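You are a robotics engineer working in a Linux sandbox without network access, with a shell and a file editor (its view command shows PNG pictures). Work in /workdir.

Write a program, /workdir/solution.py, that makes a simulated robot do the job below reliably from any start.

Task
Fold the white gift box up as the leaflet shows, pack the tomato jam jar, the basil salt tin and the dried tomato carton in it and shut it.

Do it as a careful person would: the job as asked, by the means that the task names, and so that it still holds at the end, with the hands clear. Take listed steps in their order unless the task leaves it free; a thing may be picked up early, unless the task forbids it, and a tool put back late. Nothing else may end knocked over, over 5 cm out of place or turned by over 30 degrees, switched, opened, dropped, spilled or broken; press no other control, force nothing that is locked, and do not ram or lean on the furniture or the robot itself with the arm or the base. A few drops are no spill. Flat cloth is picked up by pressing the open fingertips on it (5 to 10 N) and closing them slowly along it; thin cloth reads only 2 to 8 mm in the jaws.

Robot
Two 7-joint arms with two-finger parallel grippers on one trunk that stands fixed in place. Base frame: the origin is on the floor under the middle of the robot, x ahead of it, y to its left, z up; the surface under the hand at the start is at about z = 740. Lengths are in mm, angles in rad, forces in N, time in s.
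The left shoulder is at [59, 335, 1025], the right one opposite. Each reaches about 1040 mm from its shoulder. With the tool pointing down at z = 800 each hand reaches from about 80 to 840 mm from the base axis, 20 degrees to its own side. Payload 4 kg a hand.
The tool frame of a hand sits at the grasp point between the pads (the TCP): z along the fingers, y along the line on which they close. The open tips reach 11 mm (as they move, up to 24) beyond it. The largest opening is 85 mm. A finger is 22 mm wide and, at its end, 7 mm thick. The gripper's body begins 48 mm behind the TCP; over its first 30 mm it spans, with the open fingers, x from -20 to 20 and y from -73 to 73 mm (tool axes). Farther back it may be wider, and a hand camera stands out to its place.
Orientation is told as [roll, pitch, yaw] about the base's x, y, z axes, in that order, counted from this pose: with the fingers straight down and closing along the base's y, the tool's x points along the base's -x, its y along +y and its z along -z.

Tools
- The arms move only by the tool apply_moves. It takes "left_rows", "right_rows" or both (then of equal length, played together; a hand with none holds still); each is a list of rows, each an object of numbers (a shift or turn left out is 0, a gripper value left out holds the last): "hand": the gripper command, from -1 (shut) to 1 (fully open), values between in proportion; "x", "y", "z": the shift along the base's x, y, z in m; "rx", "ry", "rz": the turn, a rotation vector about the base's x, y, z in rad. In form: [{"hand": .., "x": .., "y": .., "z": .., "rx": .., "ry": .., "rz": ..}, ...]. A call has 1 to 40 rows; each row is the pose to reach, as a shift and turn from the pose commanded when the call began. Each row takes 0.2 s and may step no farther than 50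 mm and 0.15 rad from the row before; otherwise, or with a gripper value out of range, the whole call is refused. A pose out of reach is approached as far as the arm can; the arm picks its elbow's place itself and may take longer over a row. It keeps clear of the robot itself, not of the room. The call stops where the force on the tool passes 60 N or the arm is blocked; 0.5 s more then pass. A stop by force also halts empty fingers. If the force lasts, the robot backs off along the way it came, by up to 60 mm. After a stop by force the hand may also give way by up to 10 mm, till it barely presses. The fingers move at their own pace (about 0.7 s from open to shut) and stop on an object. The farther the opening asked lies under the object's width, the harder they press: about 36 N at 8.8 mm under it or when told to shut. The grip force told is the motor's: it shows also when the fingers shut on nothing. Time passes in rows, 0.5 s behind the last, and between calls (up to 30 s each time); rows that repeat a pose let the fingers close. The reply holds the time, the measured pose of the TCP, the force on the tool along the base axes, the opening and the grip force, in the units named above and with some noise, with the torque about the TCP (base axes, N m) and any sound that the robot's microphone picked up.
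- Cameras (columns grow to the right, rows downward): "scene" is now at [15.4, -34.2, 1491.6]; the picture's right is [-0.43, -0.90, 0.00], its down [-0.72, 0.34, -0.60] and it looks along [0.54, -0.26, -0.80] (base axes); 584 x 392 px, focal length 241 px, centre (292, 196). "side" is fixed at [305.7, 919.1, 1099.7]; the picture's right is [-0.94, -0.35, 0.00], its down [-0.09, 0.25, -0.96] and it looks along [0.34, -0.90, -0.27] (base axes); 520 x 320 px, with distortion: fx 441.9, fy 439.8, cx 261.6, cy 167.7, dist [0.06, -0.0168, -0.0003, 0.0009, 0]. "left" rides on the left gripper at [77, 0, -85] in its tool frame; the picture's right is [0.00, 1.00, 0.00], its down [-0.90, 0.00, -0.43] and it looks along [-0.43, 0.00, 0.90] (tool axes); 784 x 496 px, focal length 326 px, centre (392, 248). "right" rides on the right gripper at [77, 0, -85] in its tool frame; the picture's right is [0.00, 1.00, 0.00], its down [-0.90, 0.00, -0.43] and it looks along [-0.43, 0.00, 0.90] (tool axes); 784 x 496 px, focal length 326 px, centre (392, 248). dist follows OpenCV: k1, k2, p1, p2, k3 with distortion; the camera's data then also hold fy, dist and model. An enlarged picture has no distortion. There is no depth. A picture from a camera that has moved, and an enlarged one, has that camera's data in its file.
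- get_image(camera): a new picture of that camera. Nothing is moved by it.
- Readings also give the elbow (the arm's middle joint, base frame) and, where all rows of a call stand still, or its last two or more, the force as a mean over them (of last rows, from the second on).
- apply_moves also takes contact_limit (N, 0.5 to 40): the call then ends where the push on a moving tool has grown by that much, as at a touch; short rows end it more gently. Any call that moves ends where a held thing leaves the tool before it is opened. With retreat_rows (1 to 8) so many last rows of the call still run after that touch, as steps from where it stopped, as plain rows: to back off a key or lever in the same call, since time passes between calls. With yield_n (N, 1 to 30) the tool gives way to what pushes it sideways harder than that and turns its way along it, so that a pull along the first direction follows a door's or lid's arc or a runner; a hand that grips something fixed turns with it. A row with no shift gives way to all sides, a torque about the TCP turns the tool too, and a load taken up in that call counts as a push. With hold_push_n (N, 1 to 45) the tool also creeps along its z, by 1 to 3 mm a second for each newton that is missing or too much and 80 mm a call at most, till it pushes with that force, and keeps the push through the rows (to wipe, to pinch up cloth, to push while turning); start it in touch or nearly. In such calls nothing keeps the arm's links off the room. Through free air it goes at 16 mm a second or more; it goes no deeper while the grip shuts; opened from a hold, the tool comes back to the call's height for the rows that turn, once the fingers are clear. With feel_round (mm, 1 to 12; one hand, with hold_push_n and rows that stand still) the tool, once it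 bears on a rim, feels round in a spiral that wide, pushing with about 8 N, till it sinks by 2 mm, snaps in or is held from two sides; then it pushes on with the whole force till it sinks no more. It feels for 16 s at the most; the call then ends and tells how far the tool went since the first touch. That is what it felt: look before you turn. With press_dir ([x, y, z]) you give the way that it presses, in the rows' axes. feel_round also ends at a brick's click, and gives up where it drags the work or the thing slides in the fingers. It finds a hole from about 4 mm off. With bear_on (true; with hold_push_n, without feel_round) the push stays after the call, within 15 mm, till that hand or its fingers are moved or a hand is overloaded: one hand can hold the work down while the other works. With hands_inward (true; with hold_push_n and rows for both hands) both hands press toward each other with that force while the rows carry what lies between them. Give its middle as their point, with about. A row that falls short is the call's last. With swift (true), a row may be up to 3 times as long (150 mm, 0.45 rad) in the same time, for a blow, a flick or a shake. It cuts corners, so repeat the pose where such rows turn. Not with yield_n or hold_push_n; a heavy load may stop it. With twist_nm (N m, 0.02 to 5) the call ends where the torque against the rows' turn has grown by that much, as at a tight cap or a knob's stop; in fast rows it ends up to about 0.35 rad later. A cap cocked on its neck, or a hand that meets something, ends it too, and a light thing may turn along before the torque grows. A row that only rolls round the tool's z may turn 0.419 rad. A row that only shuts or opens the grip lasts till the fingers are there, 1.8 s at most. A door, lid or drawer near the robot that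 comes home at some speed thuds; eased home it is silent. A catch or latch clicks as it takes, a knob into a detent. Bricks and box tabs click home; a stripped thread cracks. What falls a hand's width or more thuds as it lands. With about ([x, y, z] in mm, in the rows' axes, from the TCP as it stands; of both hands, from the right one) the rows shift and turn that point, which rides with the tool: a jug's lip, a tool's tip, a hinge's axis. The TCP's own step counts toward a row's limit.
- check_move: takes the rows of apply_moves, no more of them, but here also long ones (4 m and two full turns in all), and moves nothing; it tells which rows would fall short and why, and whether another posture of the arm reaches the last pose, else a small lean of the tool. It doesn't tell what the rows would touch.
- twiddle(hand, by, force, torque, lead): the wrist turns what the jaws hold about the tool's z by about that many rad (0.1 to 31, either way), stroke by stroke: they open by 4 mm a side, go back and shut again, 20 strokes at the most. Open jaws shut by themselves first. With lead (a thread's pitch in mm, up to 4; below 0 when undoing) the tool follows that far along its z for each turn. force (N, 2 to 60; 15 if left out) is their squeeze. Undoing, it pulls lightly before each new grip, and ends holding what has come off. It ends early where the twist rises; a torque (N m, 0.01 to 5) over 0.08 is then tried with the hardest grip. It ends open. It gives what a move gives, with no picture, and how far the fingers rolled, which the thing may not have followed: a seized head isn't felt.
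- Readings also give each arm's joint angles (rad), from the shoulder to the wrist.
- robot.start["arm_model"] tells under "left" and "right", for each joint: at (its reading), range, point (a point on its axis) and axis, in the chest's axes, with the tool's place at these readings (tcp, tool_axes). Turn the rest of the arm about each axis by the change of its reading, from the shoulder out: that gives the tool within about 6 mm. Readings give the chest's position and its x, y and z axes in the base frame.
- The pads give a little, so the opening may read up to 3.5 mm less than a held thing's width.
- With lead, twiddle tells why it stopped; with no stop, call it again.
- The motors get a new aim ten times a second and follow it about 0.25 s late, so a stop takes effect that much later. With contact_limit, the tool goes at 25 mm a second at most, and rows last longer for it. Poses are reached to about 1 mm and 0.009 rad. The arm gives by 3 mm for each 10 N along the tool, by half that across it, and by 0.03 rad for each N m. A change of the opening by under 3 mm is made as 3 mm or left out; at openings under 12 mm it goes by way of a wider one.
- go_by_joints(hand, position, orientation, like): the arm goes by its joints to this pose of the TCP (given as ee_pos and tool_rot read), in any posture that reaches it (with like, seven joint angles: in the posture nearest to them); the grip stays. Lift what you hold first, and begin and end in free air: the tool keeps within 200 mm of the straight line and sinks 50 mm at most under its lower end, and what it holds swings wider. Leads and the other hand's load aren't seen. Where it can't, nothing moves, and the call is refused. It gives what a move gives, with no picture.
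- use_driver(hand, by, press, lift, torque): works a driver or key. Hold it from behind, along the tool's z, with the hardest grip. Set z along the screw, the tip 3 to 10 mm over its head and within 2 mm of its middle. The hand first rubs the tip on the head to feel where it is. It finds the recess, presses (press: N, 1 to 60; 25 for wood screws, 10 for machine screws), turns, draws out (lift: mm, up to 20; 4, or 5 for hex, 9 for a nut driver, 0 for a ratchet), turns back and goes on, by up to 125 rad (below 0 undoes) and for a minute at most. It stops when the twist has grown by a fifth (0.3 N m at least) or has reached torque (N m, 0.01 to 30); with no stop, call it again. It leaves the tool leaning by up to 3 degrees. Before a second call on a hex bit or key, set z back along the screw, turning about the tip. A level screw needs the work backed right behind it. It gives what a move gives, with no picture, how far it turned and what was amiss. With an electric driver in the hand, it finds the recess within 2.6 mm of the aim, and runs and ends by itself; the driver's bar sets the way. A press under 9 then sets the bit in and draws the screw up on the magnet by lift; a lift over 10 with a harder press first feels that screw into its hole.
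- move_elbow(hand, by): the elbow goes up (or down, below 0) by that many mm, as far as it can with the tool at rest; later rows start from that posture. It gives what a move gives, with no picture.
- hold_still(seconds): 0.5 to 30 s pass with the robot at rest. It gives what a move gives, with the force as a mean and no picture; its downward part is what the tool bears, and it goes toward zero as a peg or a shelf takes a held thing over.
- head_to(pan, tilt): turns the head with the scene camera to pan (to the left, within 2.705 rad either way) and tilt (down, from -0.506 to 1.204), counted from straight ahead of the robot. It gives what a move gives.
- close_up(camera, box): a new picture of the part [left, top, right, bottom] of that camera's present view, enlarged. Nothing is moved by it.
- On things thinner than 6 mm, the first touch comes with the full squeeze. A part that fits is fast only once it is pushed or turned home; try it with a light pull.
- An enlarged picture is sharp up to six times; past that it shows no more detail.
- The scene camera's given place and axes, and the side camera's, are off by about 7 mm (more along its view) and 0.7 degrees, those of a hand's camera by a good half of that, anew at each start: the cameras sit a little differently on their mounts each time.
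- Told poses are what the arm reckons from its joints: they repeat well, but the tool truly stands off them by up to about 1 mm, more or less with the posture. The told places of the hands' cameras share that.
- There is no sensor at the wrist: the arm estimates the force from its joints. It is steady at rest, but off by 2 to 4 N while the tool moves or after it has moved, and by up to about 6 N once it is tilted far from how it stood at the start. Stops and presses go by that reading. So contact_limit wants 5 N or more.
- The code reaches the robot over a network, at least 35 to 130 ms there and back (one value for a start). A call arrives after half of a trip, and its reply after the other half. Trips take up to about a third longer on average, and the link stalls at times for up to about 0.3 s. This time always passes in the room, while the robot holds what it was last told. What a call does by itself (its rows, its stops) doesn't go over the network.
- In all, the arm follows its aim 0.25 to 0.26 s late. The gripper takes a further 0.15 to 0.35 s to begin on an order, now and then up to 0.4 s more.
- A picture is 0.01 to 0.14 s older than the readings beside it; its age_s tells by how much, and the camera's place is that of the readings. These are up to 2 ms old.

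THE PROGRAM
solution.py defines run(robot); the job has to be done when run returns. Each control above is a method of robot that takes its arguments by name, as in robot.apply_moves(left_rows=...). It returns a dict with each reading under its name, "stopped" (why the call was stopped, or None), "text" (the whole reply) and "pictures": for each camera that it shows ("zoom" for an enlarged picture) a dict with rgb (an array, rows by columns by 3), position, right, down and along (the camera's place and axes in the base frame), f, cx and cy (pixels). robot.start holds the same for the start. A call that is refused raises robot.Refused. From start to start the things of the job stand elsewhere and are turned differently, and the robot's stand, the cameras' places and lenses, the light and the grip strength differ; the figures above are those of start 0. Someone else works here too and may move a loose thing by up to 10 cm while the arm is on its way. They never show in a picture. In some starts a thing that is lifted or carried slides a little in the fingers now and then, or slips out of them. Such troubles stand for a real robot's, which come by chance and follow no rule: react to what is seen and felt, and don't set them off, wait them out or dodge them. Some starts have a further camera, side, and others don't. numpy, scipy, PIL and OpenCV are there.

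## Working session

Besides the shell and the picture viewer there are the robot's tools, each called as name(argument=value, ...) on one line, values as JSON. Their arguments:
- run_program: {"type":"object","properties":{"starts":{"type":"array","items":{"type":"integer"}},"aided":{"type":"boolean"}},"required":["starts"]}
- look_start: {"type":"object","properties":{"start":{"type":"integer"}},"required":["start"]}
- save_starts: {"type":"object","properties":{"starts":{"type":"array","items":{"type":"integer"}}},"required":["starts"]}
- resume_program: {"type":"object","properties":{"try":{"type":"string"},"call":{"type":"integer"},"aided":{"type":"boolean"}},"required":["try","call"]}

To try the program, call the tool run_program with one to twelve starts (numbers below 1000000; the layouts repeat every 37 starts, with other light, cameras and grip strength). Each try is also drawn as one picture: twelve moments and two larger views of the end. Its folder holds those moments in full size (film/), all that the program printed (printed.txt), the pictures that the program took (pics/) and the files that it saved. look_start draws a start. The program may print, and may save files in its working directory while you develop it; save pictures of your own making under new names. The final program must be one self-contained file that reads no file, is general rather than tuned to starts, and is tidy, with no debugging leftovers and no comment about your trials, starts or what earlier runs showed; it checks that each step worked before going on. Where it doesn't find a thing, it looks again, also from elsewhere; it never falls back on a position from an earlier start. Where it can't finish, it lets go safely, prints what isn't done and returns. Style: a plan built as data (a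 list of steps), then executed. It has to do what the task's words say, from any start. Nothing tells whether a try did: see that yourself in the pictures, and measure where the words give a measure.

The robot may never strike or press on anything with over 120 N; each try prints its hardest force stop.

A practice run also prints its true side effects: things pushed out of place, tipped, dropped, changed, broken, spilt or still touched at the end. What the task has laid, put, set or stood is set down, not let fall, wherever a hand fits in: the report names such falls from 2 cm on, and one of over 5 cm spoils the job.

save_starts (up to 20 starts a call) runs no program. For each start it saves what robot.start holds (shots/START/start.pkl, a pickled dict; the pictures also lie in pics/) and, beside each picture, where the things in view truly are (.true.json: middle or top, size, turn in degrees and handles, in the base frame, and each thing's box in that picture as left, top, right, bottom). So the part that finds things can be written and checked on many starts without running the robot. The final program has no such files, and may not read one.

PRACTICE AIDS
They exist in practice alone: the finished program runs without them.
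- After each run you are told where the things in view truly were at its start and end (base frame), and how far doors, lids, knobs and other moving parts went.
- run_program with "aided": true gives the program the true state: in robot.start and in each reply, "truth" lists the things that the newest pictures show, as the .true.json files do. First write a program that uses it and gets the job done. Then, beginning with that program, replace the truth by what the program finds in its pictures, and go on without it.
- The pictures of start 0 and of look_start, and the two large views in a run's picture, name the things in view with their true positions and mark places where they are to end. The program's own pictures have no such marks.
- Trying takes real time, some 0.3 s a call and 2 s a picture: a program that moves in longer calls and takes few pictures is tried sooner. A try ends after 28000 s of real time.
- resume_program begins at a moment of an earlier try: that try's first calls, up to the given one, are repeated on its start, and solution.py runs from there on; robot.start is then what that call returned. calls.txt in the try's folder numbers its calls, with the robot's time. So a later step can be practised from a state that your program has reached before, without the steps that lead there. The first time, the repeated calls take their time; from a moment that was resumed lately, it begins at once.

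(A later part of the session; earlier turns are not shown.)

```bash
cd /workdir/src; cat a_head.py b_model.py c_see.py
```

```text
"""Fold the white gift box from its flat blank, pack the three goods in it and shut it.

Lengths are in mm and angles in degrees. The box's own axes are u (across, to the robot's left when
the lid points at the robot), v (from the front wall to the lid) and w (up from the table).
"""
import math
from contextlib import suppress
from dataclasses import dataclass, field, replace
from functools import partial
from typing import Callable, NamedTuple

import cv2
import numpy as np
from scipy.ndimage import map_coordinates
from scipy.spatial.transform import Rotation

TABLE = 740.0
HANDS = ("left", "right")
SIGN = {"left": 1, "right": -1}
OTHER = {"left": "right", "right": "left"}


class Stuck(Exception):
    """A move or a look did not give what the step needs."""


def vec(*values):
    return np.array(values, float)


def unit(v):
    return v / np.maximum(np.linalg.norm(v, axis=-1, keepdims=True), 1e-9)


def cos(deg):
    return math.cos(math.radians(deg))


def sin(deg):
    return math.sin(math.radians(deg))


def wrap(deg, span=360):
    return (deg + span / 2) % span - span / 2


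def turn(axis, deg):
    """Rotation matrix about "x", "y", "z" or a unit vector."""
    x, y, z = np.eye(3)["xyz".index(axis)] if isinstance(axis, str) else axis
    k = np.array([[0, -z, y], [z, 0, -x], [-y, x, 0]])
    return np.eye(3) + sin(deg) * k + (1 - cos(deg)) * k @ k


# ---------------------------------------------------------------- the box

CARD = 3.0


class Panel:
    """One convex panel of the blank, as it lies flat, hinged on its parent along its first edge."""

    def __init__(self, parent, outline):
        self.parent = parent
        self.corners = np.array([(u, v, CARD / 2) for u, v in outline], float)
        along = unit(np.roll(self.corners, -1, 0) - self.corners)
        normals = np.cross(along, [0, 0, 1])
        self.normals = normals * np.sign((self.corners[0] - self.corners.mean(0)) @ normals[0])
        self.along = along
        self.axis = np.cross([0, 0, 1], self.normals[0])
        self.creased = np.zeros(len(outline), bool)
        self.creased[0] = parent is not None
        self.planes = np.vstack([self.normals, [0, 0, 1], [0, 0, -1]])
        self.limits = np.r_[(self.normals * self.corners).sum(1), CARD, 0]


def blank():
    def strip(v0, half0, v1, half1):
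        return [(-half0, v0), (half0, v0), (half1, v1), (-half1, v1)]

    panels = {
        "base": Panel(None, strip(-81.5, 86.5, 81.5, 86.5)),
        "front wall": Panel("base", strip(-81.5, 87.8, -129.7, 87.8)),
        "wall top": Panel("front wall", strip(-129.7, 83.5, -136.5, 83.5)),
        "inner wall": Panel("wall top", strip(-136.5, 83.5, -181.3, 80.5)),
        "back wall": Panel("base", strip(81.5, 86.5, 129.4, 86.5)),
        "lid": Panel("back wall", strip(129.4, 82, 282.6, 82)),
        "flap": Panel("lid", strip(282.6, 76.5, 321.6, 65)),
    }
    for hand, s in SIGN.items():
        for name, parent, outline in (
            ("side", "base", [(86.5, -78.2), (86.5, 78.2), (134.6, 78.2), (134.6, -78.2)]),
            ("front ear", f"{hand} side", [(89.5, -78.2), (132, -78.2), (132, -117), (122, -137), (89.5, -137)]),
            ("back ear", f"{hand} side", [(89.5, 78.2), (132, 78.2), (132, 112), (122, 132), (89.5, 132)]),
            ("wing", "lid", [(82, 274.5), (82, 135), (89, 137), (97, 142), (105, 150), (121.5, 178), (121.5, 259)]),
        ):
            panels[f"{hand} {name}"] = Panel(parent, [(s * u, v) for u, v in outline])
    for panel in list(panels.values())[1:]:
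        parent = panels[panel.parent]
        parent.creased[np.argmin(parent.normals @ panel.normals[0])] = True
    return panels


PANELS = blank()
CREASES = [name for name in PANELS if name != "base"]


@dataclass
class Box:
    """Where the box stands and how far each crease is folded."""
    x: float
    y: float
    yaw: float
    folds: dict = field(default_factory=lambda: dict.fromkeys(CREASES, 0.0))

    def folded(self, changes):
        return replace(self, folds={**self.folds, **changes})

    def at(self, u, v, w):
        return vec(self.x, self.y, TABLE) + turn("z", self.yaw) @ vec(u, v, w)

    def local(self, point):
        return (point - vec(self.x, self.y, TABLE)) @ turn("z", self.yaw)

    def placings(self):
        """For each panel, the rotation and shift that take it from the flat blank into the room."""
        placed = {"base": (turn("z", self.yaw), vec(self.x, self.y, TABLE))}
        for name in CREASES:
            panel = PANELS[name]
            r, t = placed[panel.parent]
            bend = turn(panel.axis, self.folds[name])
            placed[name] = r @ bend, t + r @ (panel.corners[0] - bend @ panel.corners[0])
        return placed


def first_hits(placed, eye, points):
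    """For the rays from eye through the points: the panel each meets first (-1: none), and whether on white card."""
    nearest = np.full(len(points), np.inf)
    index = np.full(len(points), -1)
    white = np.zeros(len(points), bool)
    for i, (name, panel) in enumerate(PANELS.items()):
        r, t = placed[name]
        planes = panel.planes @ r.T
        slope = (points - eye) @ planes.T
        reach = (panel.limits - planes @ (eye - t)) / np.where(slope == 0, 1e-12, slope)
        entries = np.where(slope < 0, reach, -np.inf)
        enter = entries.max(1)
        met = (enter < np.where(slope < 0, np.inf, reach).min(1)) & (enter > 0) & (enter < nearest)
        nearest[met], index[met] = enter[met], i
        white[met] = np.r_[panel.creased, True, True][entries.argmax(1)[met]]
    return index, white


def outline_marks(placed, eye, spacing):
    """Points where white card ends as seen from eye: their panels, flat-blank places and outward directions."""
    marks = []
    for i, (name, panel) in enumerate(PANELS.items()):
        r, t = placed[name]
        seen_from = (eye - t) @ r
        face = vec(0, 0, math.copysign(CARD / 2, seen_from[2] - CARD / 2))
        for k, (a, b) in enumerate(zip(panel.corners, np.roll(panel.corners, -1, 0))):
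            count = max(1, round(np.linalg.norm(b - a) / spacing))
            line = a + (b - a) * ((np.arange(count) + 0.5) / count)[:, None]
            across = unit(np.cross(line - seen_from, panel.along[k]))
            if not panel.creased[k]:
                sides = [(line + face, across * np.sign(across @ panel.normals[k])[:, None], 1.0)]
            elif k == 0 and panel.parent:
                sides = [(line + s * across * CARD / 2, s * across, 2.2) for s in (1, -1)]
            else:
                continue
            for flat, out, depth in sides:
                marks.append((np.full(count, i), flat, flat @ r.T + t, out @ r.T, np.full(count, depth)))
    index, flat, points, out, depth = (np.concatenate(column) for column in zip(*marks))
    inner, inner_white = first_hits(placed, eye, points - out * depth[:, None])
    _, outer_white = first_hits(placed, eye, points + out * 1.6)
    parents = np.array([list(PANELS).index(panel.parent or "base") for panel in PANELS.values()])
    own = (inner == index) | ((depth > 1) & (inner == parents[index]))
    keep = own & inner_white & ~outer_white
    return index[keep], flat[keep], out[keep]


def in_room(placed, index, flat):
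    turns, shifts = (np.array(column) for column in zip(*placed.values()))
    return np.einsum("nij,nj->ni", turns[index], flat) + shifts[index]


# ---------------------------------------------------------------- seeing

MOUNT_DOUBT = vec(4, 4, 4, 0.007, 0.007, 0.007)
ROUNDS = ((12, 4), (8, 2.5), (5, 1.5), (3, 0.8), (3, 0.6))
SCANS = {"front wall": (0, 100, 5), "back wall": (-4, 100, 1.5), "lid": (-12, 100, 1.5)}


class View:
    """One picture, with the camera's told place and the mount's estimated error (a shift and a turn)."""

    def __init__(self, camera, picture, mount):
        self.camera, self.mount = camera, mount
        self.told = vec(*picture["position"])
        self.axes = vec(picture["right"], picture["down"], picture["along"])
        self.f, self.centre = picture["f"], vec(picture["cx"], picture["cy"]) - 0.5
        rgb = np.asarray(picture["rgb"], np.float32)
        self.blue = cv2.GaussianBlur(rgb[..., 2], (0, 0), 0.6)
        red, green, blue = np.moveaxis(np.log(cv2.GaussianBlur(rgb, (0, 0), 1.0) + 4), -1, 0)
        rows, columns = np.indices(red.shape)
        self.free = np.ones(red.shape, bool)
        if camera in HANDS:
            self.free = rows < 282 + np.maximum(0, 0.5 * (np.abs(columns - self.centre[0]) - 50))
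        self.tint = np.dstack([green - red, blue - green])
        wooden = self.free & (blue - red < -0.4) & (blue - red > -1.0)
        self.wood = np.median(self.tint[wooden], 0) if wooden.any() else vec(-0.3, -0.35)
        bright = self.blue / np.median(self.blue[wooden]) if wooden.any() else self.blue / 60
        self.white = np.clip(((blue - red) - self.wood.sum() - 0.14) / 0.2, 0, 1) * np.clip((bright - 0.6) / 0.3, 0, 1)

    def eye(self, mount=None):
        return self.told + (self.mount if mount is None else mount)[:3] @ self.axes

    def project(self, points, mount=None):
        mount = self.mount if mount is None else mount
        p = (points - self.eye(mount)) @ (Rotation.from_rotvec(mount[3:]).as_matrix() @ self.axes).T
        return self.centre + self.f * p[..., :2] / np.maximum(p[..., 2:], 1)

    def on_level(self, pixel, z):
        ray = np.r_[(pixel - self.centre) / self.f, 1] @ Rotation.from_rotvec(self.mount[3:]).as_matrix() @ self.axes
        return self.eye() + ray * (z - self.eye()[2]) / ray[2]

    @staticmethod
    def read(layer, pixels, order=1):
        return map_coordinates(layer, [pixels[..., 1], pixels[..., 0]], np.float32, order)


def match_edges(box, view, reach, spacing=5.0):
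    """Look across the model's outline, up to reach each way, for the nearest step from white card to darker."""
    placed = box.placings()
    index, flat, out = outline_marks(placed, view.eye(), spacing)
    points = in_room(placed, index, flat)
    pixels = view.project(points)
    per_mm = view.project(points + out) - pixels
    shown = (view.read(view.free, pixels + 4 * per_mm, 0) > 0) & (view.read(view.free, pixels - 4 * per_mm, 0) > 0)
    index, flat, pixels, per_mm = index[shown], flat[shown], pixels[shown], per_mm[shown]
    steps = np.arange(-reach - 2, reach + 2.01, 0.25)
    line = pixels[:, None] + steps[None, :, None] * per_mm[:, None]
    blue, white = view.read(view.blue, line), view.read(view.white, line)
    drop = blue[:, 4:-12] - blue[:, 12:-4]
    peak = (drop[:, 1:-1] >= drop[:, :-2]) & (drop[:, 1:-1] > drop[:, 2:])
    good = peak & (drop[:, 1:-1] > 0.14 * blue[:, 5:-13]) & (white[:, 1:-17] > 0.4) & (white[:, 15:-3] < 0.9)
    misses = np.where(good, steps[9:-9], np.inf)
    miss = np.take_along_axis(misses, np.abs(misses).argmin(1)[:, None], 1)[:, 0]
    return index, flat, pixels, per_mm, miss


def fit_box(box, views, doubts, calibrate=False, rounds=ROUNDS):
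    """Fit place and folds (doubts: how unsure each is) to the pictures; with calibrate also the cameras' mounts."""
    mounts = {view.camera: view.mount for view in views} if calibrate else {}
    prior = np.r_[box.x, box.y, box.yaw, [box.folds[name] for name in doubts], np.zeros(6 * len(mounts))]
    spread = np.r_[30, 30, 15, list(doubts.values()), np.tile(MOUNT_DOUBT, len(mounts))]
    state = np.r_[prior[:3 + len(doubts)], np.ravel(list(mounts.values()))]

    def unpack(values):
        fitted = Box(*values[:3], {**box.folds, **dict(zip(doubts, values[3:]))})
        return fitted, dict(zip(mounts, values[3 + len(doubts):].reshape(-1, 6)))

    def misfit(values, matches):
        fitted, tried = unpack(values)
        placed = fitted.placings()
        return np.concatenate([
            ((view.project(in_room(placed, index, flat), tried.get(view.camera)) - pixels) * per_mm).sum(1)
            / (per_mm ** 2).sum(1) - miss for view, (index, flat, pixels, per_mm, miss) in zip(views, matches)])

    for reach, scale in rounds:
        matches = [match_edges(unpack(state)[0], view, reach) for view in views]
        matches = [[column[np.isfinite(match[-1])] for column in match] for match in matches]
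        errors = misfit(state, matches)
        slopes = np.column_stack([(misfit(state + nudge, matches) - errors) * 100 for nudge in np.diag(spread / 100)])
        offset, step = (state - prior) / spread, np.zeros(len(state))
        for _ in range(6):
            weights = 1 / (scale ** 2 + (errors + slopes @ step) ** 2) / 2
            step = -np.linalg.solve((slopes.T * weights) @ slopes + np.eye(len(state)), (slopes.T * weights) @ errors + offset)
        state = state + step * spread
        for camera, mount in unpack(state)[1].items():
            mounts[camera][:] = mount
    return unpack(state)[0]


def agreement(box, views, names=PANELS, within=1.5):
    """How many of these panels' outline marks lie on an edge in the pictures, and how many marks show."""
    wanted = [list(PANELS).index(name) for name in names]
    misses = np.concatenate([miss[np.isin(index, wanted)]
                             for index, *_, miss in (match_edges(box, view, 3) for view in views)])
    return int((np.abs(misses) < within).sum()), len(misses)


def search_box(box, views, radius, swing):
    """The places within radius and swing of box at which white lies just inside its outline and none outside."""
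    offsets = np.arange(-radius, radius + 1, 12.0)
    shifts = np.stack(np.meshgrid(offsets, offsets, [0]), -1).reshape(-1, 1, 3)
    found = []
    for yaw in box.yaw + np.arange(-swing, swing + 1, 4.0):
        turned = replace(box, yaw=yaw)
        placed = turned.placings()
        score = 0
        for view in views:
            index, flat, out = outline_marks(placed, view.eye(), 25)
            points = in_room(placed, index, flat)
            sides = [view.project(points + s * 8 * out + shifts) for s in (-1, 1)]
            shown = view.read(view.free, sides[0], 0) * view.read(view.free, sides[1], 0)
            score = score + (shown * (view.read(view.white, sides[0], 0) - view.read(view.white, sides[1], 0))).sum(1)
        best = score.argmax()
        found.append((score[best], replace(turned, x=box.x + shifts[best, 0, 0], y=box.y + shifts[best, 0, 1])))
    return [place for _, place in sorted(found, key=lambda pair: -pair[0])[:3]]


def fit_score(box, views):
    met, shown = agreement(box, views, within=2.0)
    return met - 0.7 * (shown - met)


def scan_fold(box, views, name):
    """The box with this crease at the angle that explains the pictures best; the front wall goes with its inner wall."""
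    low, high, step = SCANS.get(name, (-60 if "ear" in name else -4, 106, 4))
    tries = [{name: angle} for angle in np.arange(low, high, step)]
    if name == "front wall":
        tries = [{**front, "wall top": max(0.1 * roll, roll - 90), "inner wall": min(0.9 * roll, 90)}
                 for front in tries for roll in range(20, 181, 16)]
    return max((box.folded(changes) for changes in [{}, *tries]),
               key=lambda tried: fit_score(tried, views) - 0.03 * abs(tried.folds[name] - box.folds[name]))


def read_box(box, views, expected, fixed):
    """Fit the box to the pictures, given that the creases in expected may have gone there or anywhere else."""
    fits, expected = [], {name: angle for name, angle in expected.items() if name not in fixed}
    for start in [box.folded(expected), box] if expected else [box]:
        doubts = {name: 8 for name in CREASES if name not in fixed and (name in expected or abs(start.folds[name]) > 5)}
        fitted = fit_box(start, views, doubts)
        doubtful = [name for name in expected if not seen_well(fitted, views, name)]
        for name in doubtful:
            fitted = scan_fold(fitted, views, name)
        fits.append(fit_box(fitted, views, doubts, rounds=ROUNDS[2:]))
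        if not doubtful:
            break
    return max(fits, key=lambda fitted: fit_score(fitted, views) + 5 * (fitted is fits[0]))


def seen_well(box, views, name):
    met, shown = agreement(box, views, [name])
    return met > 0.6 * shown


def share(box, views, within=1.5):
    met, shown = agreement(box, views, within=within)
    return met / max(shown, 100)


def find_box(box, views, expected, fixed, calibrate):
    """Read the box where it was, else wherever it has gone nearby; None if no reading matches the pictures."""
    best = read_box(box, views, expected, fixed)
    if share(best, views) < 0.8:
        places = [fit_box(place, views, {}) for place in search_box(box.folded(expected), views, 140, 48)]
        place = max(places, key=lambda fitted: fit_score(fitted, views))
        best = max(best, read_box(replace(place, folds=box.folds), views, expected, fixed), key=partial(share, views=views))
    if calibrate:
        best = fit_box(best, views, {}, calibrate)
    return best if share(best, views) > 0.58 else None
```

```bash
cd /workdir/src; cat d_goods.py e_arms.py f_job.py
```

```text
# ---------------------------------------------------------------- the goods

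def drum(radius, low, high):
    return vec(*[(radius * cos(a), radius * sin(a), z) for a in range(0, 360, 15) for z in (low, high)])


def ramp(values, zero, one):
    return np.clip((values - zero) / (one - zero), 0, 1)


@dataclass(eq=False)
class Good:
    """A thing to pack, with its spot in the box.

    Its solid is the part that has its colour, told by how much greener and bluer it is than the table.
    The jaws are first asked to go squeeze mm under its width, and have to hold it with force N.
    """
    name: str
    width: float
    length: float
    height: float
    solid: np.ndarray
    colour: Callable
    spot: tuple
    squeeze: float
    force: float


TIN = Good("basil salt tin", 51, 51, 26, drum(25.5, 0, 26),
           lambda green, blue: 0.6 * ramp(green, 0.08, 0.2) + 0.4 * ramp(green, 0.28, 0.38),
           spot=(-36, -17), squeeze=3.5, force=8)
JAR = Good("tomato jam jar", 43, 43, 39, drum(20, 33, 39),
           lambda green, blue: ramp(blue, -0.05, -0.19) * ramp(blue, -0.55, -0.42) * ramp(green, -0.1, -0.03),
           spot=(36, -17), squeeze=5, force=8)
CARTON = Good("dried tomato carton", 42, 70, 26, vec(*[(x, y, z) for x in (-35, 35) for y in (-21, 21) for z in (0, 26)]),
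              lambda green, blue: ramp(blue, -0.3, -0.5) * ramp(green, -0.3, -0.15),
              spot=(0, 46), squeeze=1.2, force=0.7)
GOODS = (JAR, TIN, CARTON)


def colour_layer(good, view):
    tint = view.tint - view.wood
    wood = ((np.abs(tint) < (0.08, 0.12)).all(-1) & view.free).astype(np.float32)
    tint = tint - cv2.blur(tint * wood[..., None], (91, 91)) / (cv2.blur(wood, (91, 91))[..., None] + 0.02)
    return (good.colour(tint[..., 0], tint[..., 1]) * view.free).astype(np.float32)


def slide_silhouette(good, view, layer, place, floor):
    """Shift the good's silhouette over the picture to where its colour fills it and ends at it."""
    middle = vec(place[0], place[1], floor + good.solid[:, 2].mean())
    pixel = view.project(middle)
    corners = view.project(good.solid @ turn("z", place[2]).T + vec(place[0], place[1], floor)) - pixel
    size = np.abs(corners).max()
    half, slack, band = int(1.3 * size) + 3, int(size) + 2, 2 * max(2, round(size / 7)) + 1
    solid = np.zeros((2 * half + 1,) * 2, np.uint8)
    cv2.fillConvexPoly(solid, cv2.convexHull(np.round((corners + half) * 16).astype(np.int32)), 1, shift=4)
    disc = cv2.getStructuringElement(cv2.MORPH_ELLIPSE, (band, band))
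    rim, around = solid - cv2.erode(solid, disc), cv2.dilate(solid, disc) - solid
    stencil = (0.6 * rim / rim.sum() + 0.4 * solid / solid.sum() - around / around.sum()).astype(np.float32)
    patch = cv2.getRectSubPix(layer, (2 * (half + slack) + 1,) * 2, tuple(pixel))
    _, score, _, shift = cv2.minMaxLoc(cv2.matchTemplate(patch, stencil, cv2.TM_CCORR))
    return score, vec(*view.on_level(pixel + shift - slack, middle[2])[:2], place[2])


def find_good(good, view, floor=TABLE):
    """Where the picture shows the good standing upright, as (x, y, yaw), or None. On card, only strong colour counts."""
    layer = colour_layer(good, view)
    if floor > TABLE:
        layer = ramp(layer, 0.6, 1)
    _, _, stats, centres = cv2.connectedComponentsWithStats((cv2.blur(layer, (2, 2)) > 0.8).astype(np.uint8))
    best, place = 0.42, None
    for area, centre in zip(stats[1:, cv2.CC_STAT_AREA], centres[1:]):
        x, y, z = seed = view.on_level(centre, floor + good.solid[:, 2].mean())
        scale = (seed - view.eye()) @ view.axes[2] / view.f
        if not (scale > 0.2 and 250 < x < 1080 and -470 < y < 450 and 80 < area * scale ** 2 < 15000):
            continue
        tried = vec(x, y, 0)
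        for turns in (range(0, 180, 12), range(-9, 10, 3)) if good.length > good.width else ([0], [0]):
            score, tried = max((slide_silhouette(good, view, layer, tried + vec(0, 0, a), floor) for a in turns), key=lambda r: r[0])
        if score > best:
            best, place = score, tried
    return place


# ---------------------------------------------------------------- the arms

TIP = 24.0
DOWN = np.diag([-1.0, 1.0, -1.0])
CAMERA_BACK, CAMERA_FRONT, CAMERA_OUT = 0, 180, 270
FACE = -11.0
SHOULDERS = {hand: vec(59, s * 335, 1025) for hand, s in SIGN.items()}
WRIST, REACH = 309.5, 724.0


class Pose(NamedTuple):
    at: np.ndarray
    axes: np.ndarray
    opening: float = 0.0

    def shifted(self, by):
        return self._replace(at=self.at + by)

    def wrist(self):
        return self.at - WRIST * self.axes[:, 2]


def within_reach(hand, pose):
    """The pose, leant toward the shoulder about its fingertip as far as the arm's length makes necessary."""
    tip = pose.at + TIP * pose.axes[:, 2]
    for _ in range(60):
        if np.linalg.norm(pose.wrist() - SHOULDERS[hand]) <= REACH:
            break
        axes = turn(unit(np.cross(pose.axes[:, 2], tip - SHOULDERS[hand])), 0.5) @ pose.axes
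        pose = Pose(tip - TIP * axes[:, 2], axes, pose.opening)
    return pose


def finger(box, u, v, w, spin, lean_u=0.0, lean_v=0.0, opening=0.0, edge=0.0, depth=TIP):
    """The tool with its tip at (u, v, w) and its top leaning toward +u and +v.

    Spin 0 has the camera on the lid's side and 270 toward +u. With edge=FACE it is the tip's
    edge on the side away from the camera that lies at the point.
    """
    axes = turn("z", box.yaw) @ turn("x", -lean_v) @ turn("y", lean_u) @ turn("z", spin - 90) @ DOWN
    return Pose(box.at(u, v, w) - axes @ vec(edge, 0, depth), axes, opening)


def lean_and_heading(hand, axes):
    """Split an orientation into a lean and a turn about the vertical, within the span that the wrist allows."""
    upright = Rotation.align_vectors([[0, 0, -1]], [axes[:, 2]])[0]
    x = upright.apply(axes[:, 0])
    s = SIGN[hand]
    return -upright.as_rotvec(), s * (wrap(s * math.degrees(math.atan2(-x[1], -x[0])) - 135) + 135)


def turning(hand, a, b, count=4):
    """Poses from a to b that keep the wrist off its stop."""
    (lean_a, head_a), (lean_b, head_b) = lean_and_heading(hand, a.axes), lean_and_heading(hand, b.axes)
    return [Pose(a.at + k * (b.at - a.at), Rotation.from_rotvec(lean_a + k * (lean_b - lean_a)).as_matrix()
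                 @ turn("z", head_a + k * (head_b - head_a)) @ DOWN, b.opening) for k in np.arange(1, count + 1) / count]


class Arms:
    """Moves the hands along lists of poses and keeps track of what they were last told."""

    def __init__(self, robot):
        self.robot, self.state = robot, robot.start
        self.aim = {hand: self.pose(hand) for hand in HANDS}
        self.clicks = 0

    def pose(self, hand):
        axes = Rotation.from_euler("xyz", self.state[f"{hand}_tool_rot"]).as_matrix() @ DOWN
        return Pose(vec(*self.state[f"{hand}_ee_pos"]), axes, min(85.0, self.state[f"{hand}_opening"]))

    def lag(self, hand):
        """How far the hand is held off its aim; the arm is a spring, so this tells the push."""
        return self.pose(hand).at - self.aim[hand].at

    def call(self, name, **arguments):
        try:
            self.state = getattr(self.robot, name)(**arguments)
        except self.robot.Refused as refusal:
            raise Stuck(f"{name} was refused: {refusal}")
        self.clicks += sum(line.count("click") for line in self.state["text"].splitlines() if line.startswith("heard"))

    def aim_where_it_is(self, hands):
        for hand in hands:
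            self.aim[hand] = self.pose(hand)._replace(opening=self.aim[hand].opening)

    def rows(self, paths, step, swing):
        """Both hands' paths, cut into equally many rows of at most step mm and swing rad."""
        rows = {hand: [self.aim[hand]] for hand in paths}
        for i in range(max(map(len, paths.values()))):
            legs = {}
            for hand, path in paths.items():
                a, b = rows[hand][-1], within_reach(hand, path[min(i, len(path) - 1)])
                legs[hand] = a, b, Rotation.from_matrix(b.axes @ a.axes.T).as_rotvec()
            need = max(max(np.linalg.norm(b.at - a.at) / step, np.linalg.norm(spin) / swing, 0.01 * abs(b.opening - a.opening))
                       for a, b, spin in legs.values())
            count = math.ceil(need - 1e-3)
            for hand, (a, b, spin) in legs.items():
                rows[hand] += [Pose(a.at + k * (b.at - a.at), Rotation.from_rotvec(k * spin).as_matrix() @ a.axes, b.opening)
                               for k in np.arange(1, count + 1) / max(count, 1)]
        return rows

    def move(self, paths, step=30.0, swing=0.12, wait=1, airborne=False, **options):
        """Play the paths. An airborne right arm near the side wall goes in short stretches and minds its elbow."""
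        rows = {hand: poses[1:] + poses[-1:] * wait for hand, poses in self.rows(paths, step, swing).items()}
        near_wall = airborne and any(pose.wrist()[1] < -120 for pose in rows.get("right", ()))
        length = 4 if near_wall else 40
        for first in range(0, max(map(len, rows.values())), length):
            if near_wall:
                self.mind_elbow()
            batch = {hand: poses[first:first + length] for hand, poses in rows.items()}
            self.call("apply_moves", **options,
                      **{f"{hand}_rows": [self.row(hand, pose) for pose in poses] for hand, poses in batch.items()})
            self.aim.update({hand: poses[-1] for hand, poses in batch.items()})
            short = [line for line in self.state["text"].splitlines() if "out of reach" in line]
            if self.state["stopped"] or short:
                self.aim_where_it_is(HANDS if "commanded pose is now the measured" in self.state["text"] else paths)
                raise Stuck(self.state["stopped"] or short[0])

    def row(self, hand, pose):
        aim = self.aim[hand]
        values = (pose.opening / 42.5 - 1, *(pose.at - aim.at) / 1000, *Rotation.from_matrix(pose.axes @ aim.axes.T).as_rotvec())
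        return dict(zip(("hand", "x", "y", "z", "rx", "ry", "rz"), map(float, values)))

    def go(self, hand, *poses, **how):
        self.move({hand: poses}, **how)

    def force(self, hand):
        return vec(*self.state[f"{hand}_contact_force"])

    def push(self, hand):
        return self.force(hand)[2]

    def press(self, hand, pose, force, brace=0):
        """Come down on what lies a little above pose and bear on it with about this force, braced by a sideways shift."""
        idle = self.push(hand)
        self.go(hand, pose, step=6)
        sunk = self.lag(hand)[2]
        if sunk < 2:
            raise Stuck("nothing lies under the fingertip")
        stiffness = np.clip((self.push(hand) - idle) / sunk, 1.5, 3.5)
        if force / stiffness > sunk + 2:
            self.go(hand, pose.shifted(brace + vec(0, 0, sunk - force / stiffness)), step=4)

    def travel(self, goals, height=110):
        """Up, across and down. Two hands that have far to turn do it apart, each on its own side."""
        ends = {}
        for hand, goal in goals.items():
            top = max(TABLE + TIP + height, goal.at[2])
            ends[hand] = [pose.shifted(vec(0, 0, max(0, top - pose.at[2]))) for pose in (self.aim[hand], goal)]
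        far = any(abs(lean_and_heading(hand, a.axes)[1] - lean_and_heading(hand, b.axes)[1]) > 60 for hand, (a, b) in ends.items())
        middle = np.mean([pose.at[1] for pair in ends.values() for pose in pair])
        paths = {}
        for hand, pair in ends.items():
            s = SIGN[hand]
            apart = [pose.shifted(vec(0, s * max(0, 160 - s * (pose.at[1] - middle)), 0)) for pose in pair]
            a, b = apart if far and len(goals) == 2 else pair
            paths[hand] = [pair[0], a, *turning(hand, a, b), pair[1], goals[hand]]
        self.move(paths, step=40, swing=0.145, airborne=True)

    def mind_elbow(self):
        """Bring the right elbow up if it hangs out toward the side wall."""
        elbow = vec(*self.state["right_elbow"]) - SHOULDERS["right"]
        arm = unit(self.pose("right").wrist() - SHOULDERS["right"])
        outward = unit(elbow - (elbow @ arm) * arm) @ unit(np.cross(arm, [0, 0, 1]))
        if elbow[1] < 170 and outward > (0.25 if elbow[1] > -20 else 0.12):
            self.call("move_elbow", hand="right", by=200)

    def back_off(self):
        """Ease off, let go of anything pinched and draw both hands back along their fingers, clear of the work."""
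        def eased(hand):
            return self.pose(hand)._replace(opening=self.aim[hand].opening)

        def opened(hand):
            pinching = self.pose(hand).opening > 1.5
            return self.aim[hand]._replace(opening=min(85, self.pose(hand).opening + 12)) if pinching else self.aim[hand]

        def drawn_back(hand):
            aim = self.aim[hand]
            return aim.shifted(-50 * aim.axes[:, 2] * (aim.at[2] < TABLE + 220))

        with suppress(Stuck):
            self.mind_elbow()
        for stage in (eased, opened, drawn_back):
            with suppress(Stuck):
                self.move({hand: [stage(hand)] for hand in HANDS}, step=10, wait=2)


# ---------------------------------------------------------------- what is known of the work

LOCKED = {"front wall": 90, "wall top": 84, "inner wall": 95, "left side": 89, "right side": 89,
          "left front ear": 90, "right front ear": 90}


class Job:
    def __init__(self, robot):
        self.robot, self.arms = robot, Arms(robot)
        self.mounts = {camera: np.zeros(6) for camera in (*HANDS, "scene")}
        self.box = Box(580, 60, 50)
        self.found = self.calibrated = self.locked = False
        self.places = {}
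        self.packed = {}
        self.lane = 170.0
        self.table_edge = None
        self.drag_gain = 1.15

    def view(self, camera):
        return View(camera, self.robot.get_image(camera=camera)["pictures"][camera], self.mounts[camera])

    def clear_height(self):
        """A height at which a fingertip passes over the box."""
        placed = self.box.placings()
        return 45 - TABLE + max((PANELS[name].corners @ r.T + t)[:, 2].max() for name, (r, t) in placed.items())

    def travel(self, **goals):
        self.arms.travel(goals, max(100, self.clear_height()))

    def views_of_box(self, nudge=0, aslant=False):
        """Both hands' pictures of the box from above its two sides; aslant, they show a lid's height better."""
        v, w, lean = (0, 170, 40) if aslant else (55, 150, 15)
        x, y, _ = self.box.at(0, v, 0)
        over = Box(np.clip(x + nudge, 380, 600), np.clip(y, -60, 220), 90)
        self.travel(**{hand: finger(over, s * 80, 0, w, s * CAMERA_OUT, s * lean) for hand, s in SIGN.items()})
        return [self.view(hand) for hand in HANDS]

    def look(self, expected=None):
        """Bring the box's place and folds up to date; look from elsewhere if the pictures don't bear it out."""
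        expected = expected or {}
        for nudge in (0, -60, 60):
            try:
                views = self.views_of_box(nudge, aslant=expected.get("lid", 0) > 45)
            except Stuck:
                self.arms.back_off()
                continue
            box = find_box(self.box, views, expected, LOCKED if self.locked else (), not self.calibrated)
            if box:
                self.box = box
                return views
        raise Stuck("the box can't be made out")

    def note_goods(self, views):
        for good in GOODS:
            places = [place for place in (find_good(good, view) for view in views) if place is not None]
            if places:
                self.places[good] = places[0]

    def in_box_axes(self, place):
        return self.box.local(vec(*place[:2], TABLE))[:2]

    def floor(self, place):
        """How high above the table a good stands at this place: on the tray's bottom or on the table itself."""
        return CARD if np.abs(self.in_box_axes(place)).max() < 84 else 0

    def sight(self, good, camera):
        """Where a new picture shows the good, in the tray or outside it, or None."""
        view = self.view(camera)
        for floor in (CARD, 0):
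            place = find_good(good, view, TABLE + floor)
            if place is not None and self.floor(place) == floor:
                return place
```

```bash
cd /workdir/src; cat g_fold.py
```

```text
# ---------------------------------------------------------------- steps: getting the blank into place

FRONT_WORK_X, LID_WORK_X = 485.0, 548.0


def survey(job):
    """Find the blank and the goods, and bring both arms into a posture in which the wrists turn freely."""
    arms = job.arms
    views = [job.view(camera) for camera in (*HANDS, "scene")]
    for hand, s in SIGN.items():
        arms.call("go_by_joints", hand=hand, position=[430, s * 250, 1000], orientation=[0, 0, math.pi],
                  like=[-0.1, 0.4, -0.5, 1.6, 0.2, 1.2, -0.3] if hand == "left" else [0.2, 0.4, 0, 1.6, 0, 1.2, 0])
        arms.aim_where_it_is([hand])
    arms.call("head_to", pan=-0.05, tilt=0.9)
    views.append(job.view("scene"))
    job.note_goods(views)
    job.box = search_box(Box(580, 60, 50), views[:3], 200, 180)[0]
    job.box = fit_box(job.box, views[:3], {}, calibrate=True)
    job.look()
    job.found = True
    beside = [place[1] + good.length / 2 + (185 if place[0] < 680 else 120) for good, place in job.places.items()]
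    job.lane = float(np.clip(max(beside, default=200), 170, 215))


def drag_cost(job, way):
    """How near the blank comes to the goods and to the things at the back and left, on a way through these places."""
    rim = np.concatenate([panel.corners + k * (np.roll(panel.corners, -1, 0) - panel.corners)
                          for panel in PANELS.values() for k in (0, 0.25, 0.5, 0.75)])
    places = [a + k * (b - a) for a, b in zip(way, way[1:]) for k in np.linspace(0, 1, 9)]
    rims = np.array([(rim @ turn("z", yaw).T)[:, :2] + (x, y) for x, y, yaw in places])
    room = [max(700, rims[0, :, 0].max()) - rims[..., 0].max(), max(530, rims[0, :, 1].max()) - rims[..., 1].max()]
    for good, place in job.places.items():
        gaps = np.linalg.norm(rims - place[:2], axis=-1).min(1) - good.length / 2
        room.append(gaps.min() - min(30, gaps[0]))
    return -np.minimum(room, 0).sum() + 0.02 * sum(np.linalg.norm((b - a) * (1, 1, 2)) for a, b in zip(way, way[1:]))


def drag_blank(job):
    """Slide and turn the blank under two fingertips, one stretch of the way to the work place."""
    box = job.box
    here, goal = vec(box.x, box.y, 90 + wrap(box.yaw - 90)), vec(FRONT_WORK_X, job.lane, 90)
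    ways = [[here, here + (goal - here) * (kx, ky, kt) + (0, dy, 0), goal]
            for kx in (0, 0.5, 1) for ky, dy in ((0.5, 0), (1, 0), (1, 50)) for kt in (0, 0.3, 0.6, 1)]
    way = min([[here, goal]] + ways, key=lambda way: drag_cost(job, way) + 0.5 * len(way))
    stretch = (way[1] - here) * job.drag_gain
    stretch *= min(1, 60 / max(abs(stretch[2]), 1))

    def fingers(w, *ks):
        spots = [Box(box.x + k * stretch[0], box.y + k * stretch[1], 90 + (k - 0.5) * stretch[2]) for k in ks]
        return {hand: [finger(spot, s * 105, 0, w, s * 245, s * 12) for spot in spots] for hand, s in SIGN.items()}

    job.travel(**{hand: poses[0] for hand, poses in fingers(14, 0).items()})
    job.arms.move(fingers(-1, 0), step=4)
    job.arms.move(fingers(-1, *np.linspace(0, 1, 9)), step=10, swing=0.06)
    job.arms.move(fingers(14, 1), step=8, wait=0)
    job.box = Box(*(here + stretch / job.drag_gain))
    job.look()


def blank_in_place(job):
    return abs(job.box.x - FRONT_WORK_X) < 18 and abs(job.box.y - job.lane - 5) < 18 and abs(wrap(job.box.yaw - 90)) < 5


def calibrate(job):
    """Find how the hand cameras sit on their mounts, from pictures of the flat blank taken from three sides."""
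    views = []
    for spin, v, lean_v in ((CAMERA_FRONT, 140, -10), (CAMERA_BACK, -60, 10)):
        job.travel(**{hand: finger(job.box, s * 160, v, 160, spin, s * 15, lean_v) for hand, s in SIGN.items()})
        views += [job.view(hand) for hand in HANDS]
    views += job.views_of_box()
    box = fit_box(job.box, views, {}, calibrate=True, rounds=ROUNDS[:1] + ROUNDS)
    job.calibrated = share(box, views, 3) > 0.6 and share(box, views[-2:]) > 0.6
    if job.calibrated:
        job.box = box
    else:
        job.look()


# ---------------------------------------------------------------- steps: folding

def holder(box, hand, u, v, w, lean):
    """A fingertip on the card, leaning to its own side to leave room for the other hand."""
    return finger(box, u, v, w, SIGN[hand] * CAMERA_OUT, SIGN[hand] * lean)


def lift_edge(job, hand, edge, crease, length, fold, force):
    """Press a fingertip against a panel's cut edge with about this force and carry it up round the crease.

    edge(a, w) is the pose with the fingertip a out from the box's middle and w high. The arm is the
    spring that keeps up the force. Returns how far out the crease was felt to lie.
    """
    arms = job.arms
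    if fold > 35:
        arms.go(hand, edge(crease + length + 9, 14), edge(crease + 20, 24), step=6)
        return crease
    fold = fold if fold > 4 else 0
    out, light = edge(cos(fold), sin(fold)).at - edge(0, 0).at, 7 + length / 4.8
    level = length * sin(fold) if fold else -4

    def arc(angle, preload):
        return edge(felt + (length - preload) * cos(angle), 1 + (length - preload) * sin(angle) if angle else -0.5)

    felt = crease
    arms.go(hand, edge(crease + length + 9, level), step=6)
    idle = arms.force(hand)
    arms.go(hand, edge(crease + length * cos(fold) - 1, level), arc(fold, light).shifted(vec(0, 0, 0 if fold else -3.5)), step=5)
    stiffness = (arms.force(hand) - idle) @ out / max(arms.lag(hand) @ out, 1)
    aimed, firm = light, float(np.clip(force / max(stiffness, 1), light - 2, light + 5))
    for angle in (0, 0, 6, 12, 18):
        felt += (arms.lag(hand) @ out - aimed) / cos(fold)
        if abs(felt - crease) > 14:
            raise Stuck("the fingertip isn't on the panel's edge")
        aimed = firm
        arms.go(hand, arc(fold + angle, firm), step=3, wait=0)
    arms.go(hand, *[arc(a, np.interp(a, (32, 56), (firm, min(firm, light)))) for a in np.arange(fold + 22, 59, 4)], step=3, wait=0)
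    return felt


def bend_over(job, hand, edge, crease, length, low):
    """Push a raised panel right over, so that it springs back to stand upright."""
    def path(*points):
        return [edge(crease + a * length / 48, w * length / 48 if w > 0 else w, 0) for a, w in points]

    job.arms.go(hand, *path((8, 31), (-3, 34), (-19, 30), (-31, 18), (-35, low)), step=5, wait=2)
    job.arms.go(hand, *path((-31, 25), (-7, 38), (24, 38)), step=8)


def fold_up(job, hand, name, crease, length, v, hold_u, hold_lean, low):
    """Fold a side or a wing upright with the hand on its side, while the other holds the card down."""
    box, s, other = job.box, SIGN[hand], OTHER[hand]

    def edge(a, w, lean=-5):
        return finger(box, s * a, v, w, s * CAMERA_OUT, s * lean, edge=FACE)

    job.travel(**{hand: edge(crease + length + 9, 12), other: holder(box, other, s * hold_u, v, 12, hold_lean)})
    job.arms.press(other, holder(box, other, s * hold_u, v, -3, hold_lean), 42, brace=4 * (edge(1, 0).at - edge(0, 0).at))
    crease = lift_edge(job, hand, edge, crease, length, box.folds[name], force=27)
    bend_over(job, hand, edge, crease, length, low)


def fold_side(job, hand):
    fold_up(job, hand, f"{hand} side", 86.5, 48.1, 0, hold_u=0, hold_lean=25, low=2)


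def fold_wing(job, hand):
    fold_up(job, hand, f"{hand} wing", 82, 39.5, 215, hold_u=8, hold_lean=20, low=-6)


def fold_ear(job, hand, end, over):
    """Sweep an ear of a raised side inward, past square; end is -1 at the front and 1 at the back."""
    box, s, other = job.box, SIGN[hand], OTHER[hand]

    def behind(angle, gap=0):
        off = 1.5 + gap + 11 * abs(cos(angle)) + 10 * abs(sin(angle))
        u, v = 86.5 - 38 * sin(angle) + off * cos(angle), 78.3 + 38 * cos(angle) + off * sin(angle)
        return finger(box, s * u, end * v, 20, s * CAMERA_OUT)

    job.travel(**{hand: behind(0, gap=42), other: holder(box, other, 0, -end * 20, 12, 20)})
    job.arms.press(other, holder(box, other, 0, -end * 20, -3, 20), 16)
    job.arms.go(hand, *map(behind, np.linspace(0, over, 18)), step=8, wait=2)
    job.arms.go(hand, *map(behind, np.linspace(over, 60, 8)), step=12)


def front_finger(box, out, w, lean=0):
    return finger(box, 0, -out, w, CAMERA_FRONT, lean_v=lean, edge=FACE)


def inner_finger(box, v, w):
    return finger(box, 0, v, w, CAMERA_BACK, -8, 28, edge=FACE)


def curl_inner_wall(job):
    """Break the inner wall's crease while the front wall still lies flat."""
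    arms = job.arms
    outer, inner = partial(front_finger, job.box), partial(inner_finger, job.box)
    job.travel(left=outer(195, 25, 4), right=inner(25, 25))
    arms.press("right", inner(25, 2), 28)
    arms.go("left", outer(190, -7, 4), step=5)
    arms.go("left", outer(168, -7, 4), step=4)
    arms.go("left", *[outer(133 + 32 * cos(a), 1 + 32 * sin(a), 4) for a in range(0, 61, 5)], outer(135, 33, 4), step=3, wait=0)
    arms.go("left", outer(152, 52, 4), outer(188, 60), step=10, wait=0)


def roll_front(job):
    """Raise the front wall, then roll the inner wall over the ears until its tabs click into the slots."""
    arms = job.arms
    outer, inner = partial(front_finger, job.box), partial(inner_finger, job.box)
    risen, clicks = min(job.box.folds["front wall"], 78), arms.clicks

    def arc(angle, radius):
        return outer(81.5 + radius * cos(angle), 1.5 + radius * sin(angle), -0.4 * max(0, angle - 50))

    job.travel(left=outer(195, 12) if risen < 12 else arc(risen - 5, 120), right=inner(25, 25))
    arms.press("right", inner(25, 2), 28)
    if risen < 12:
        arms.go("left", outer(150, 13), outer(132, 15), outer(126, 18), step=5, wait=0)
    else:
        arms.go("left", arc(risen + 2, 95), arc(risen + 8, 68), arc(risen + 12, 47), step=5, wait=0)
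    arms.go("left", *[arc(a, 47) for a in np.linspace(max(25, risen + 15), 95, 15)], step=5, wait=0)
    arms.go("left", outer(73, 45, -22), step=4)
    if arms.lag("left")[2] < 6:
        raise Stuck("the fingertip isn't on top of the front wall")
    arms.go("right", inner(25, 30), inner(0, 100), inner(-52, 98), inner(-50, 72), step=12)
    for a in range(0, 81, 20):
        arms.go("right", inner(-77 + 30 * cos(a), 52 - 30 * sin(a)), step=4, wait=0)
        if arms.lag("right")[2] > 20 or arms.lag("left")[2] < 4:
            raise Stuck("the inner wall doesn't roll in")
    arms.go("right", inner(-76, 20), step=3)
    arms.go("right", inner(-81, 20), step=3)
    arms.go("right", inner(-86, 20), step=3)
    arms.go("left", outer(68, 36, -22), step=4)
    for w in (31, 26, 22):
        arms.go("left", finger(job.box, 0, -66, w, CAMERA_FRONT, 8, -5, edge=FACE), step=4, swing=0.06, wait=2)
        if arms.clicks >= clicks + 2:
            job.locked, job.box = True, job.box.folded(LOCKED)
        if job.locked or arms.push("left") > 46:
            break
    arms.go("right", inner(-40, 25), inner(-10, 90), step=12)
    arms.go("left", outer(70, 55, -8), outer(85, 110, -22), step=10)


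def find_table_edge(job):
    """Feel, beside the lid, how near to the robot the table still bears a fingertip."""
    for x in range(225, 400, 25):
        spot = Box(x, job.box.y - 175, 90)
        if x == 225:
            job.travel(right=finger(spot, 0, 0, 12, -CAMERA_OUT, -10))
        job.arms.go("right", finger(spot, 0, 0, 12, -CAMERA_OUT, -10), finger(spot, 0, 0, -6, -CAMERA_OUT, -10), step=6, wait=2)
        borne = job.arms.lag("right")[2] > 3
        job.arms.go("right", finger(spot, 0, 0, 12, -CAMERA_OUT, -10), step=9, wait=0)
        if borne:
            job.table_edge = x
            return


def flap_work_x(job):
    return job.table_edge + 345


def shift_tray(job, to_x):
    """Take the tray by its front wall and move it along the table."""
    arms, box, goal = job.arms, job.box, Box(to_x(job), job.lane, 90)

    def wall(place, w, opening):
        return finger(place, 0, -78.1, w, CAMERA_OUT, 10, opening=opening)

    job.travel(left=wall(box, 70, 36), right=finger(box, -220, 60, 150, -CAMERA_OUT, -15))
    arms.go("left", wall(box, 24, 36), wall(box, 24, 0), step=12, wait=4)
    if not 6 < arms.pose("left").opening < 15:
        raise Stuck("the front wall isn't between the fingers")
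    arms.go("left", wall(box, 26, 0), wall(goal, 26, 0), wall(goal, 24, 0), step=12, swing=0.05)
    job.box = replace(goal, folds=box.folds)
    arms.go("left", wall(goal, 24, 30), wait=3)
    arms.go("left", wall(goal, 80, 30), step=20, wait=0)


def tray_at(job, to_x):
    return abs(job.box.x - to_x(job)) < 12 and abs(job.box.y - job.lane) < 20 and abs(wrap(job.box.yaw - 90)) < 5


def fold_flap(job, over=105):
    """Crease the lid's flap only part way: what spring is left in it holds the shut lid."""
    arms, box = job.arms, job.box

    def edge(a, w, lean=-5):
        return finger(box, 0, a, w, CAMERA_BACK, -12, lean, edge=FACE)

    def hold(w):
        return finger(box, 0, 185, w, CAMERA_FRONT, 12, -20)

    def arc(angle):
        return edge(crease + 30 * cos(angle), 1.5 + 30 * sin(angle), 0)

    job.travel(left=hold(12), right=edge(331, 12))
    arms.press("left", hold(-3), 42, brace=3 * (edge(1, 0).at - edge(0, 0).at))
    crease = lift_edge(job, "right", edge, 282.6, 39, box.folds["flap"], force=22)
    arms.go("right", *map(arc, np.linspace(75, over, 6)), step=5, wait=2)
    _, v, w = (arms.pose("right").at - edge(crease, 1.5, 0).at) @ turn("z", box.yaw)
    arms.go("right", arc(2 * over - math.degrees(math.atan2(w, v))))
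    arms.go("right", arc(over), arc(90), edge(crease + 32, 32, 0), step=8)


def under_lid(box, wall, lid, out, lean, back=0):
    """The right fingers against the lid's outer face, out from its crease, with the back wall and lid at these folds."""
    slope = wall + lid
    v, w = 81.5 + 48 * cos(wall) + out * cos(slope) + 1.5 * sin(slope), 1.5 + 48 * sin(wall) + out * sin(slope) - 1.5 * cos(slope)
    return finger(box, 0, v, w, CAMERA_BACK, -15, lean, edge=FACE, depth=TIP - back)


def shovel_up(box, start):
    """The way on which the right fingers slide under the lid's end and push the back wall upright."""
    return ([under_lid(box, start, 0, 160, 15 + max(0, start - 10) / 2, 14)]
            + [under_lid(box, wall, 4, 154, 10 + wall / 2, 14) for wall in (14, 20, 30, 40, 50) if wall > start + 3]
            + [under_lid(box, wall, 7, out, 35) for wall, out in ((55, 136), (65, 130), (75, 125), (85, 125), (90, 125))])


def raise_back(job):
    """Break the back wall's crease by swinging the lid on a wing, then push the wall upright."""
    arms, box = job.arms, job.box

    def hold(w):
        return finger(box, -5, 5, w, CAMERA_FRONT, 18, -14)

    def wing(w, opening, swung=0):
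        pose = finger(box, -82 + 0.07 * w, 215, w, CAMERA_BACK, 4, 20, opening)
        crease, swing = box.at(0, 81.5, 1.5), turn(turn("z", box.yaw)[:, 0], swung)
        return Pose(crease + swing @ (pose.at - crease), swing @ pose.axes, opening)

    rest = box.folds["back wall"]
    job.travel(left=hold(14), right=wing(60, 36, rest))
    arms.press("left", hold(-3), 24)
    arms.go("right", wing(14, 36, rest), wing(14, 0, rest), step=12, wait=4)
    if arms.pose("right").opening < 1.5:
        raise Stuck("the wing isn't between the fingers")
    arms.go("right", *[wing(14, 0, a) for a in (*np.linspace(rest, 48, 9), 34, 20)], step=10)
    arms.go("right", wing(14, 36, 20), wait=3)
    arms.go("right", wing(75, 36, 20), step=20, wait=0)
    arms.travel({"right": under_lid(box, 6, 0, 180, 15, 14)}, height=120)
    arms.go("right", *shovel_up(box, 8), under_lid(box, 90, 12, 125, 35), step=12, wait=2)
    arms.go("right", under_lid(box, 70, 7, 130, 35), under_lid(box, 50, 7, 140, 35), under_lid(box, 36, 2, 154, 30, 14),
            under_lid(box, 30, 0, 160, 25, 14), under_lid(box, 30, 0, 200, 25, 14), step=20)
    job.box = box.folded({"back wall": 36})


def shut_lid(job):
    """The right hand swings the lid over; the left holds the tray and tucks the flap in behind the front wall."""
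    arms, box = job.arms, job.box
    rest = box.folds["back wall"]

    def on_lid(lid, out, sink, lean):
        v, w = 81.5 - out * sin(lid) + (1.5 - sink) * cos(lid), 49.4 + out * cos(lid) + (1.5 - sink) * sin(lid)
        return finger(box, 0, v, w, CAMERA_BACK, -12, lean, edge=FACE if lean <= 90 - lid else -FACE, depth=TIP + 1.4)

    def at_wall(v, w, lean):
        return finger(box, 0, v, w, CAMERA_FRONT, 12, -lean, edge=FACE)

    job.travel(left=at_wall(-70, 68, 24), right=under_lid(box, rest - 8, 0, 195, 25, 14))
    arms.go("left", at_wall(-70, 57, 24), at_wall(-66, 45, 24), step=6)
    arms.go("right", *shovel_up(box, rest - 6), step=12)
    arms.go("right", on_lid(25, 115, 1, 35), on_lid(40, 90, 1, 30), on_lid(50, 60, 2, 25), on_lid(54, 40, 2, 20), step=10)
    arms.go("left", at_wall(-72, 63, 24), at_wall(-115, 80, 8), step=12)
    arms.go("right", on_lid(66, 40, 2, 15), step=4)
    arms.go("left", at_wall(-94, 79, 8), at_wall(-87, 68, 8), at_wall(-78, 60, 8), at_wall(-69, 56, 8), step=4, wait=2)
    arms.go("left", at_wall(-68, 42, 8), step=5)
    arms.go("right", on_lid(66, 40, 0, 15), on_lid(67, 110, 0, 20), step=12)
    arms.go("right", on_lid(76, 92, 2, 16), on_lid(81, 92, 2, 16), step=5, wait=2)
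    arms.go("left", at_wall(-70, 55, 8), at_wall(-105, 62, 8), step=6)
    arms.go("right", on_lid(90, 100, 2.5, 10), step=4, wait=2)
    arms.go("right", on_lid(90, 100, -10, 10), on_lid(90, -100, -170, 10), step=15)
```

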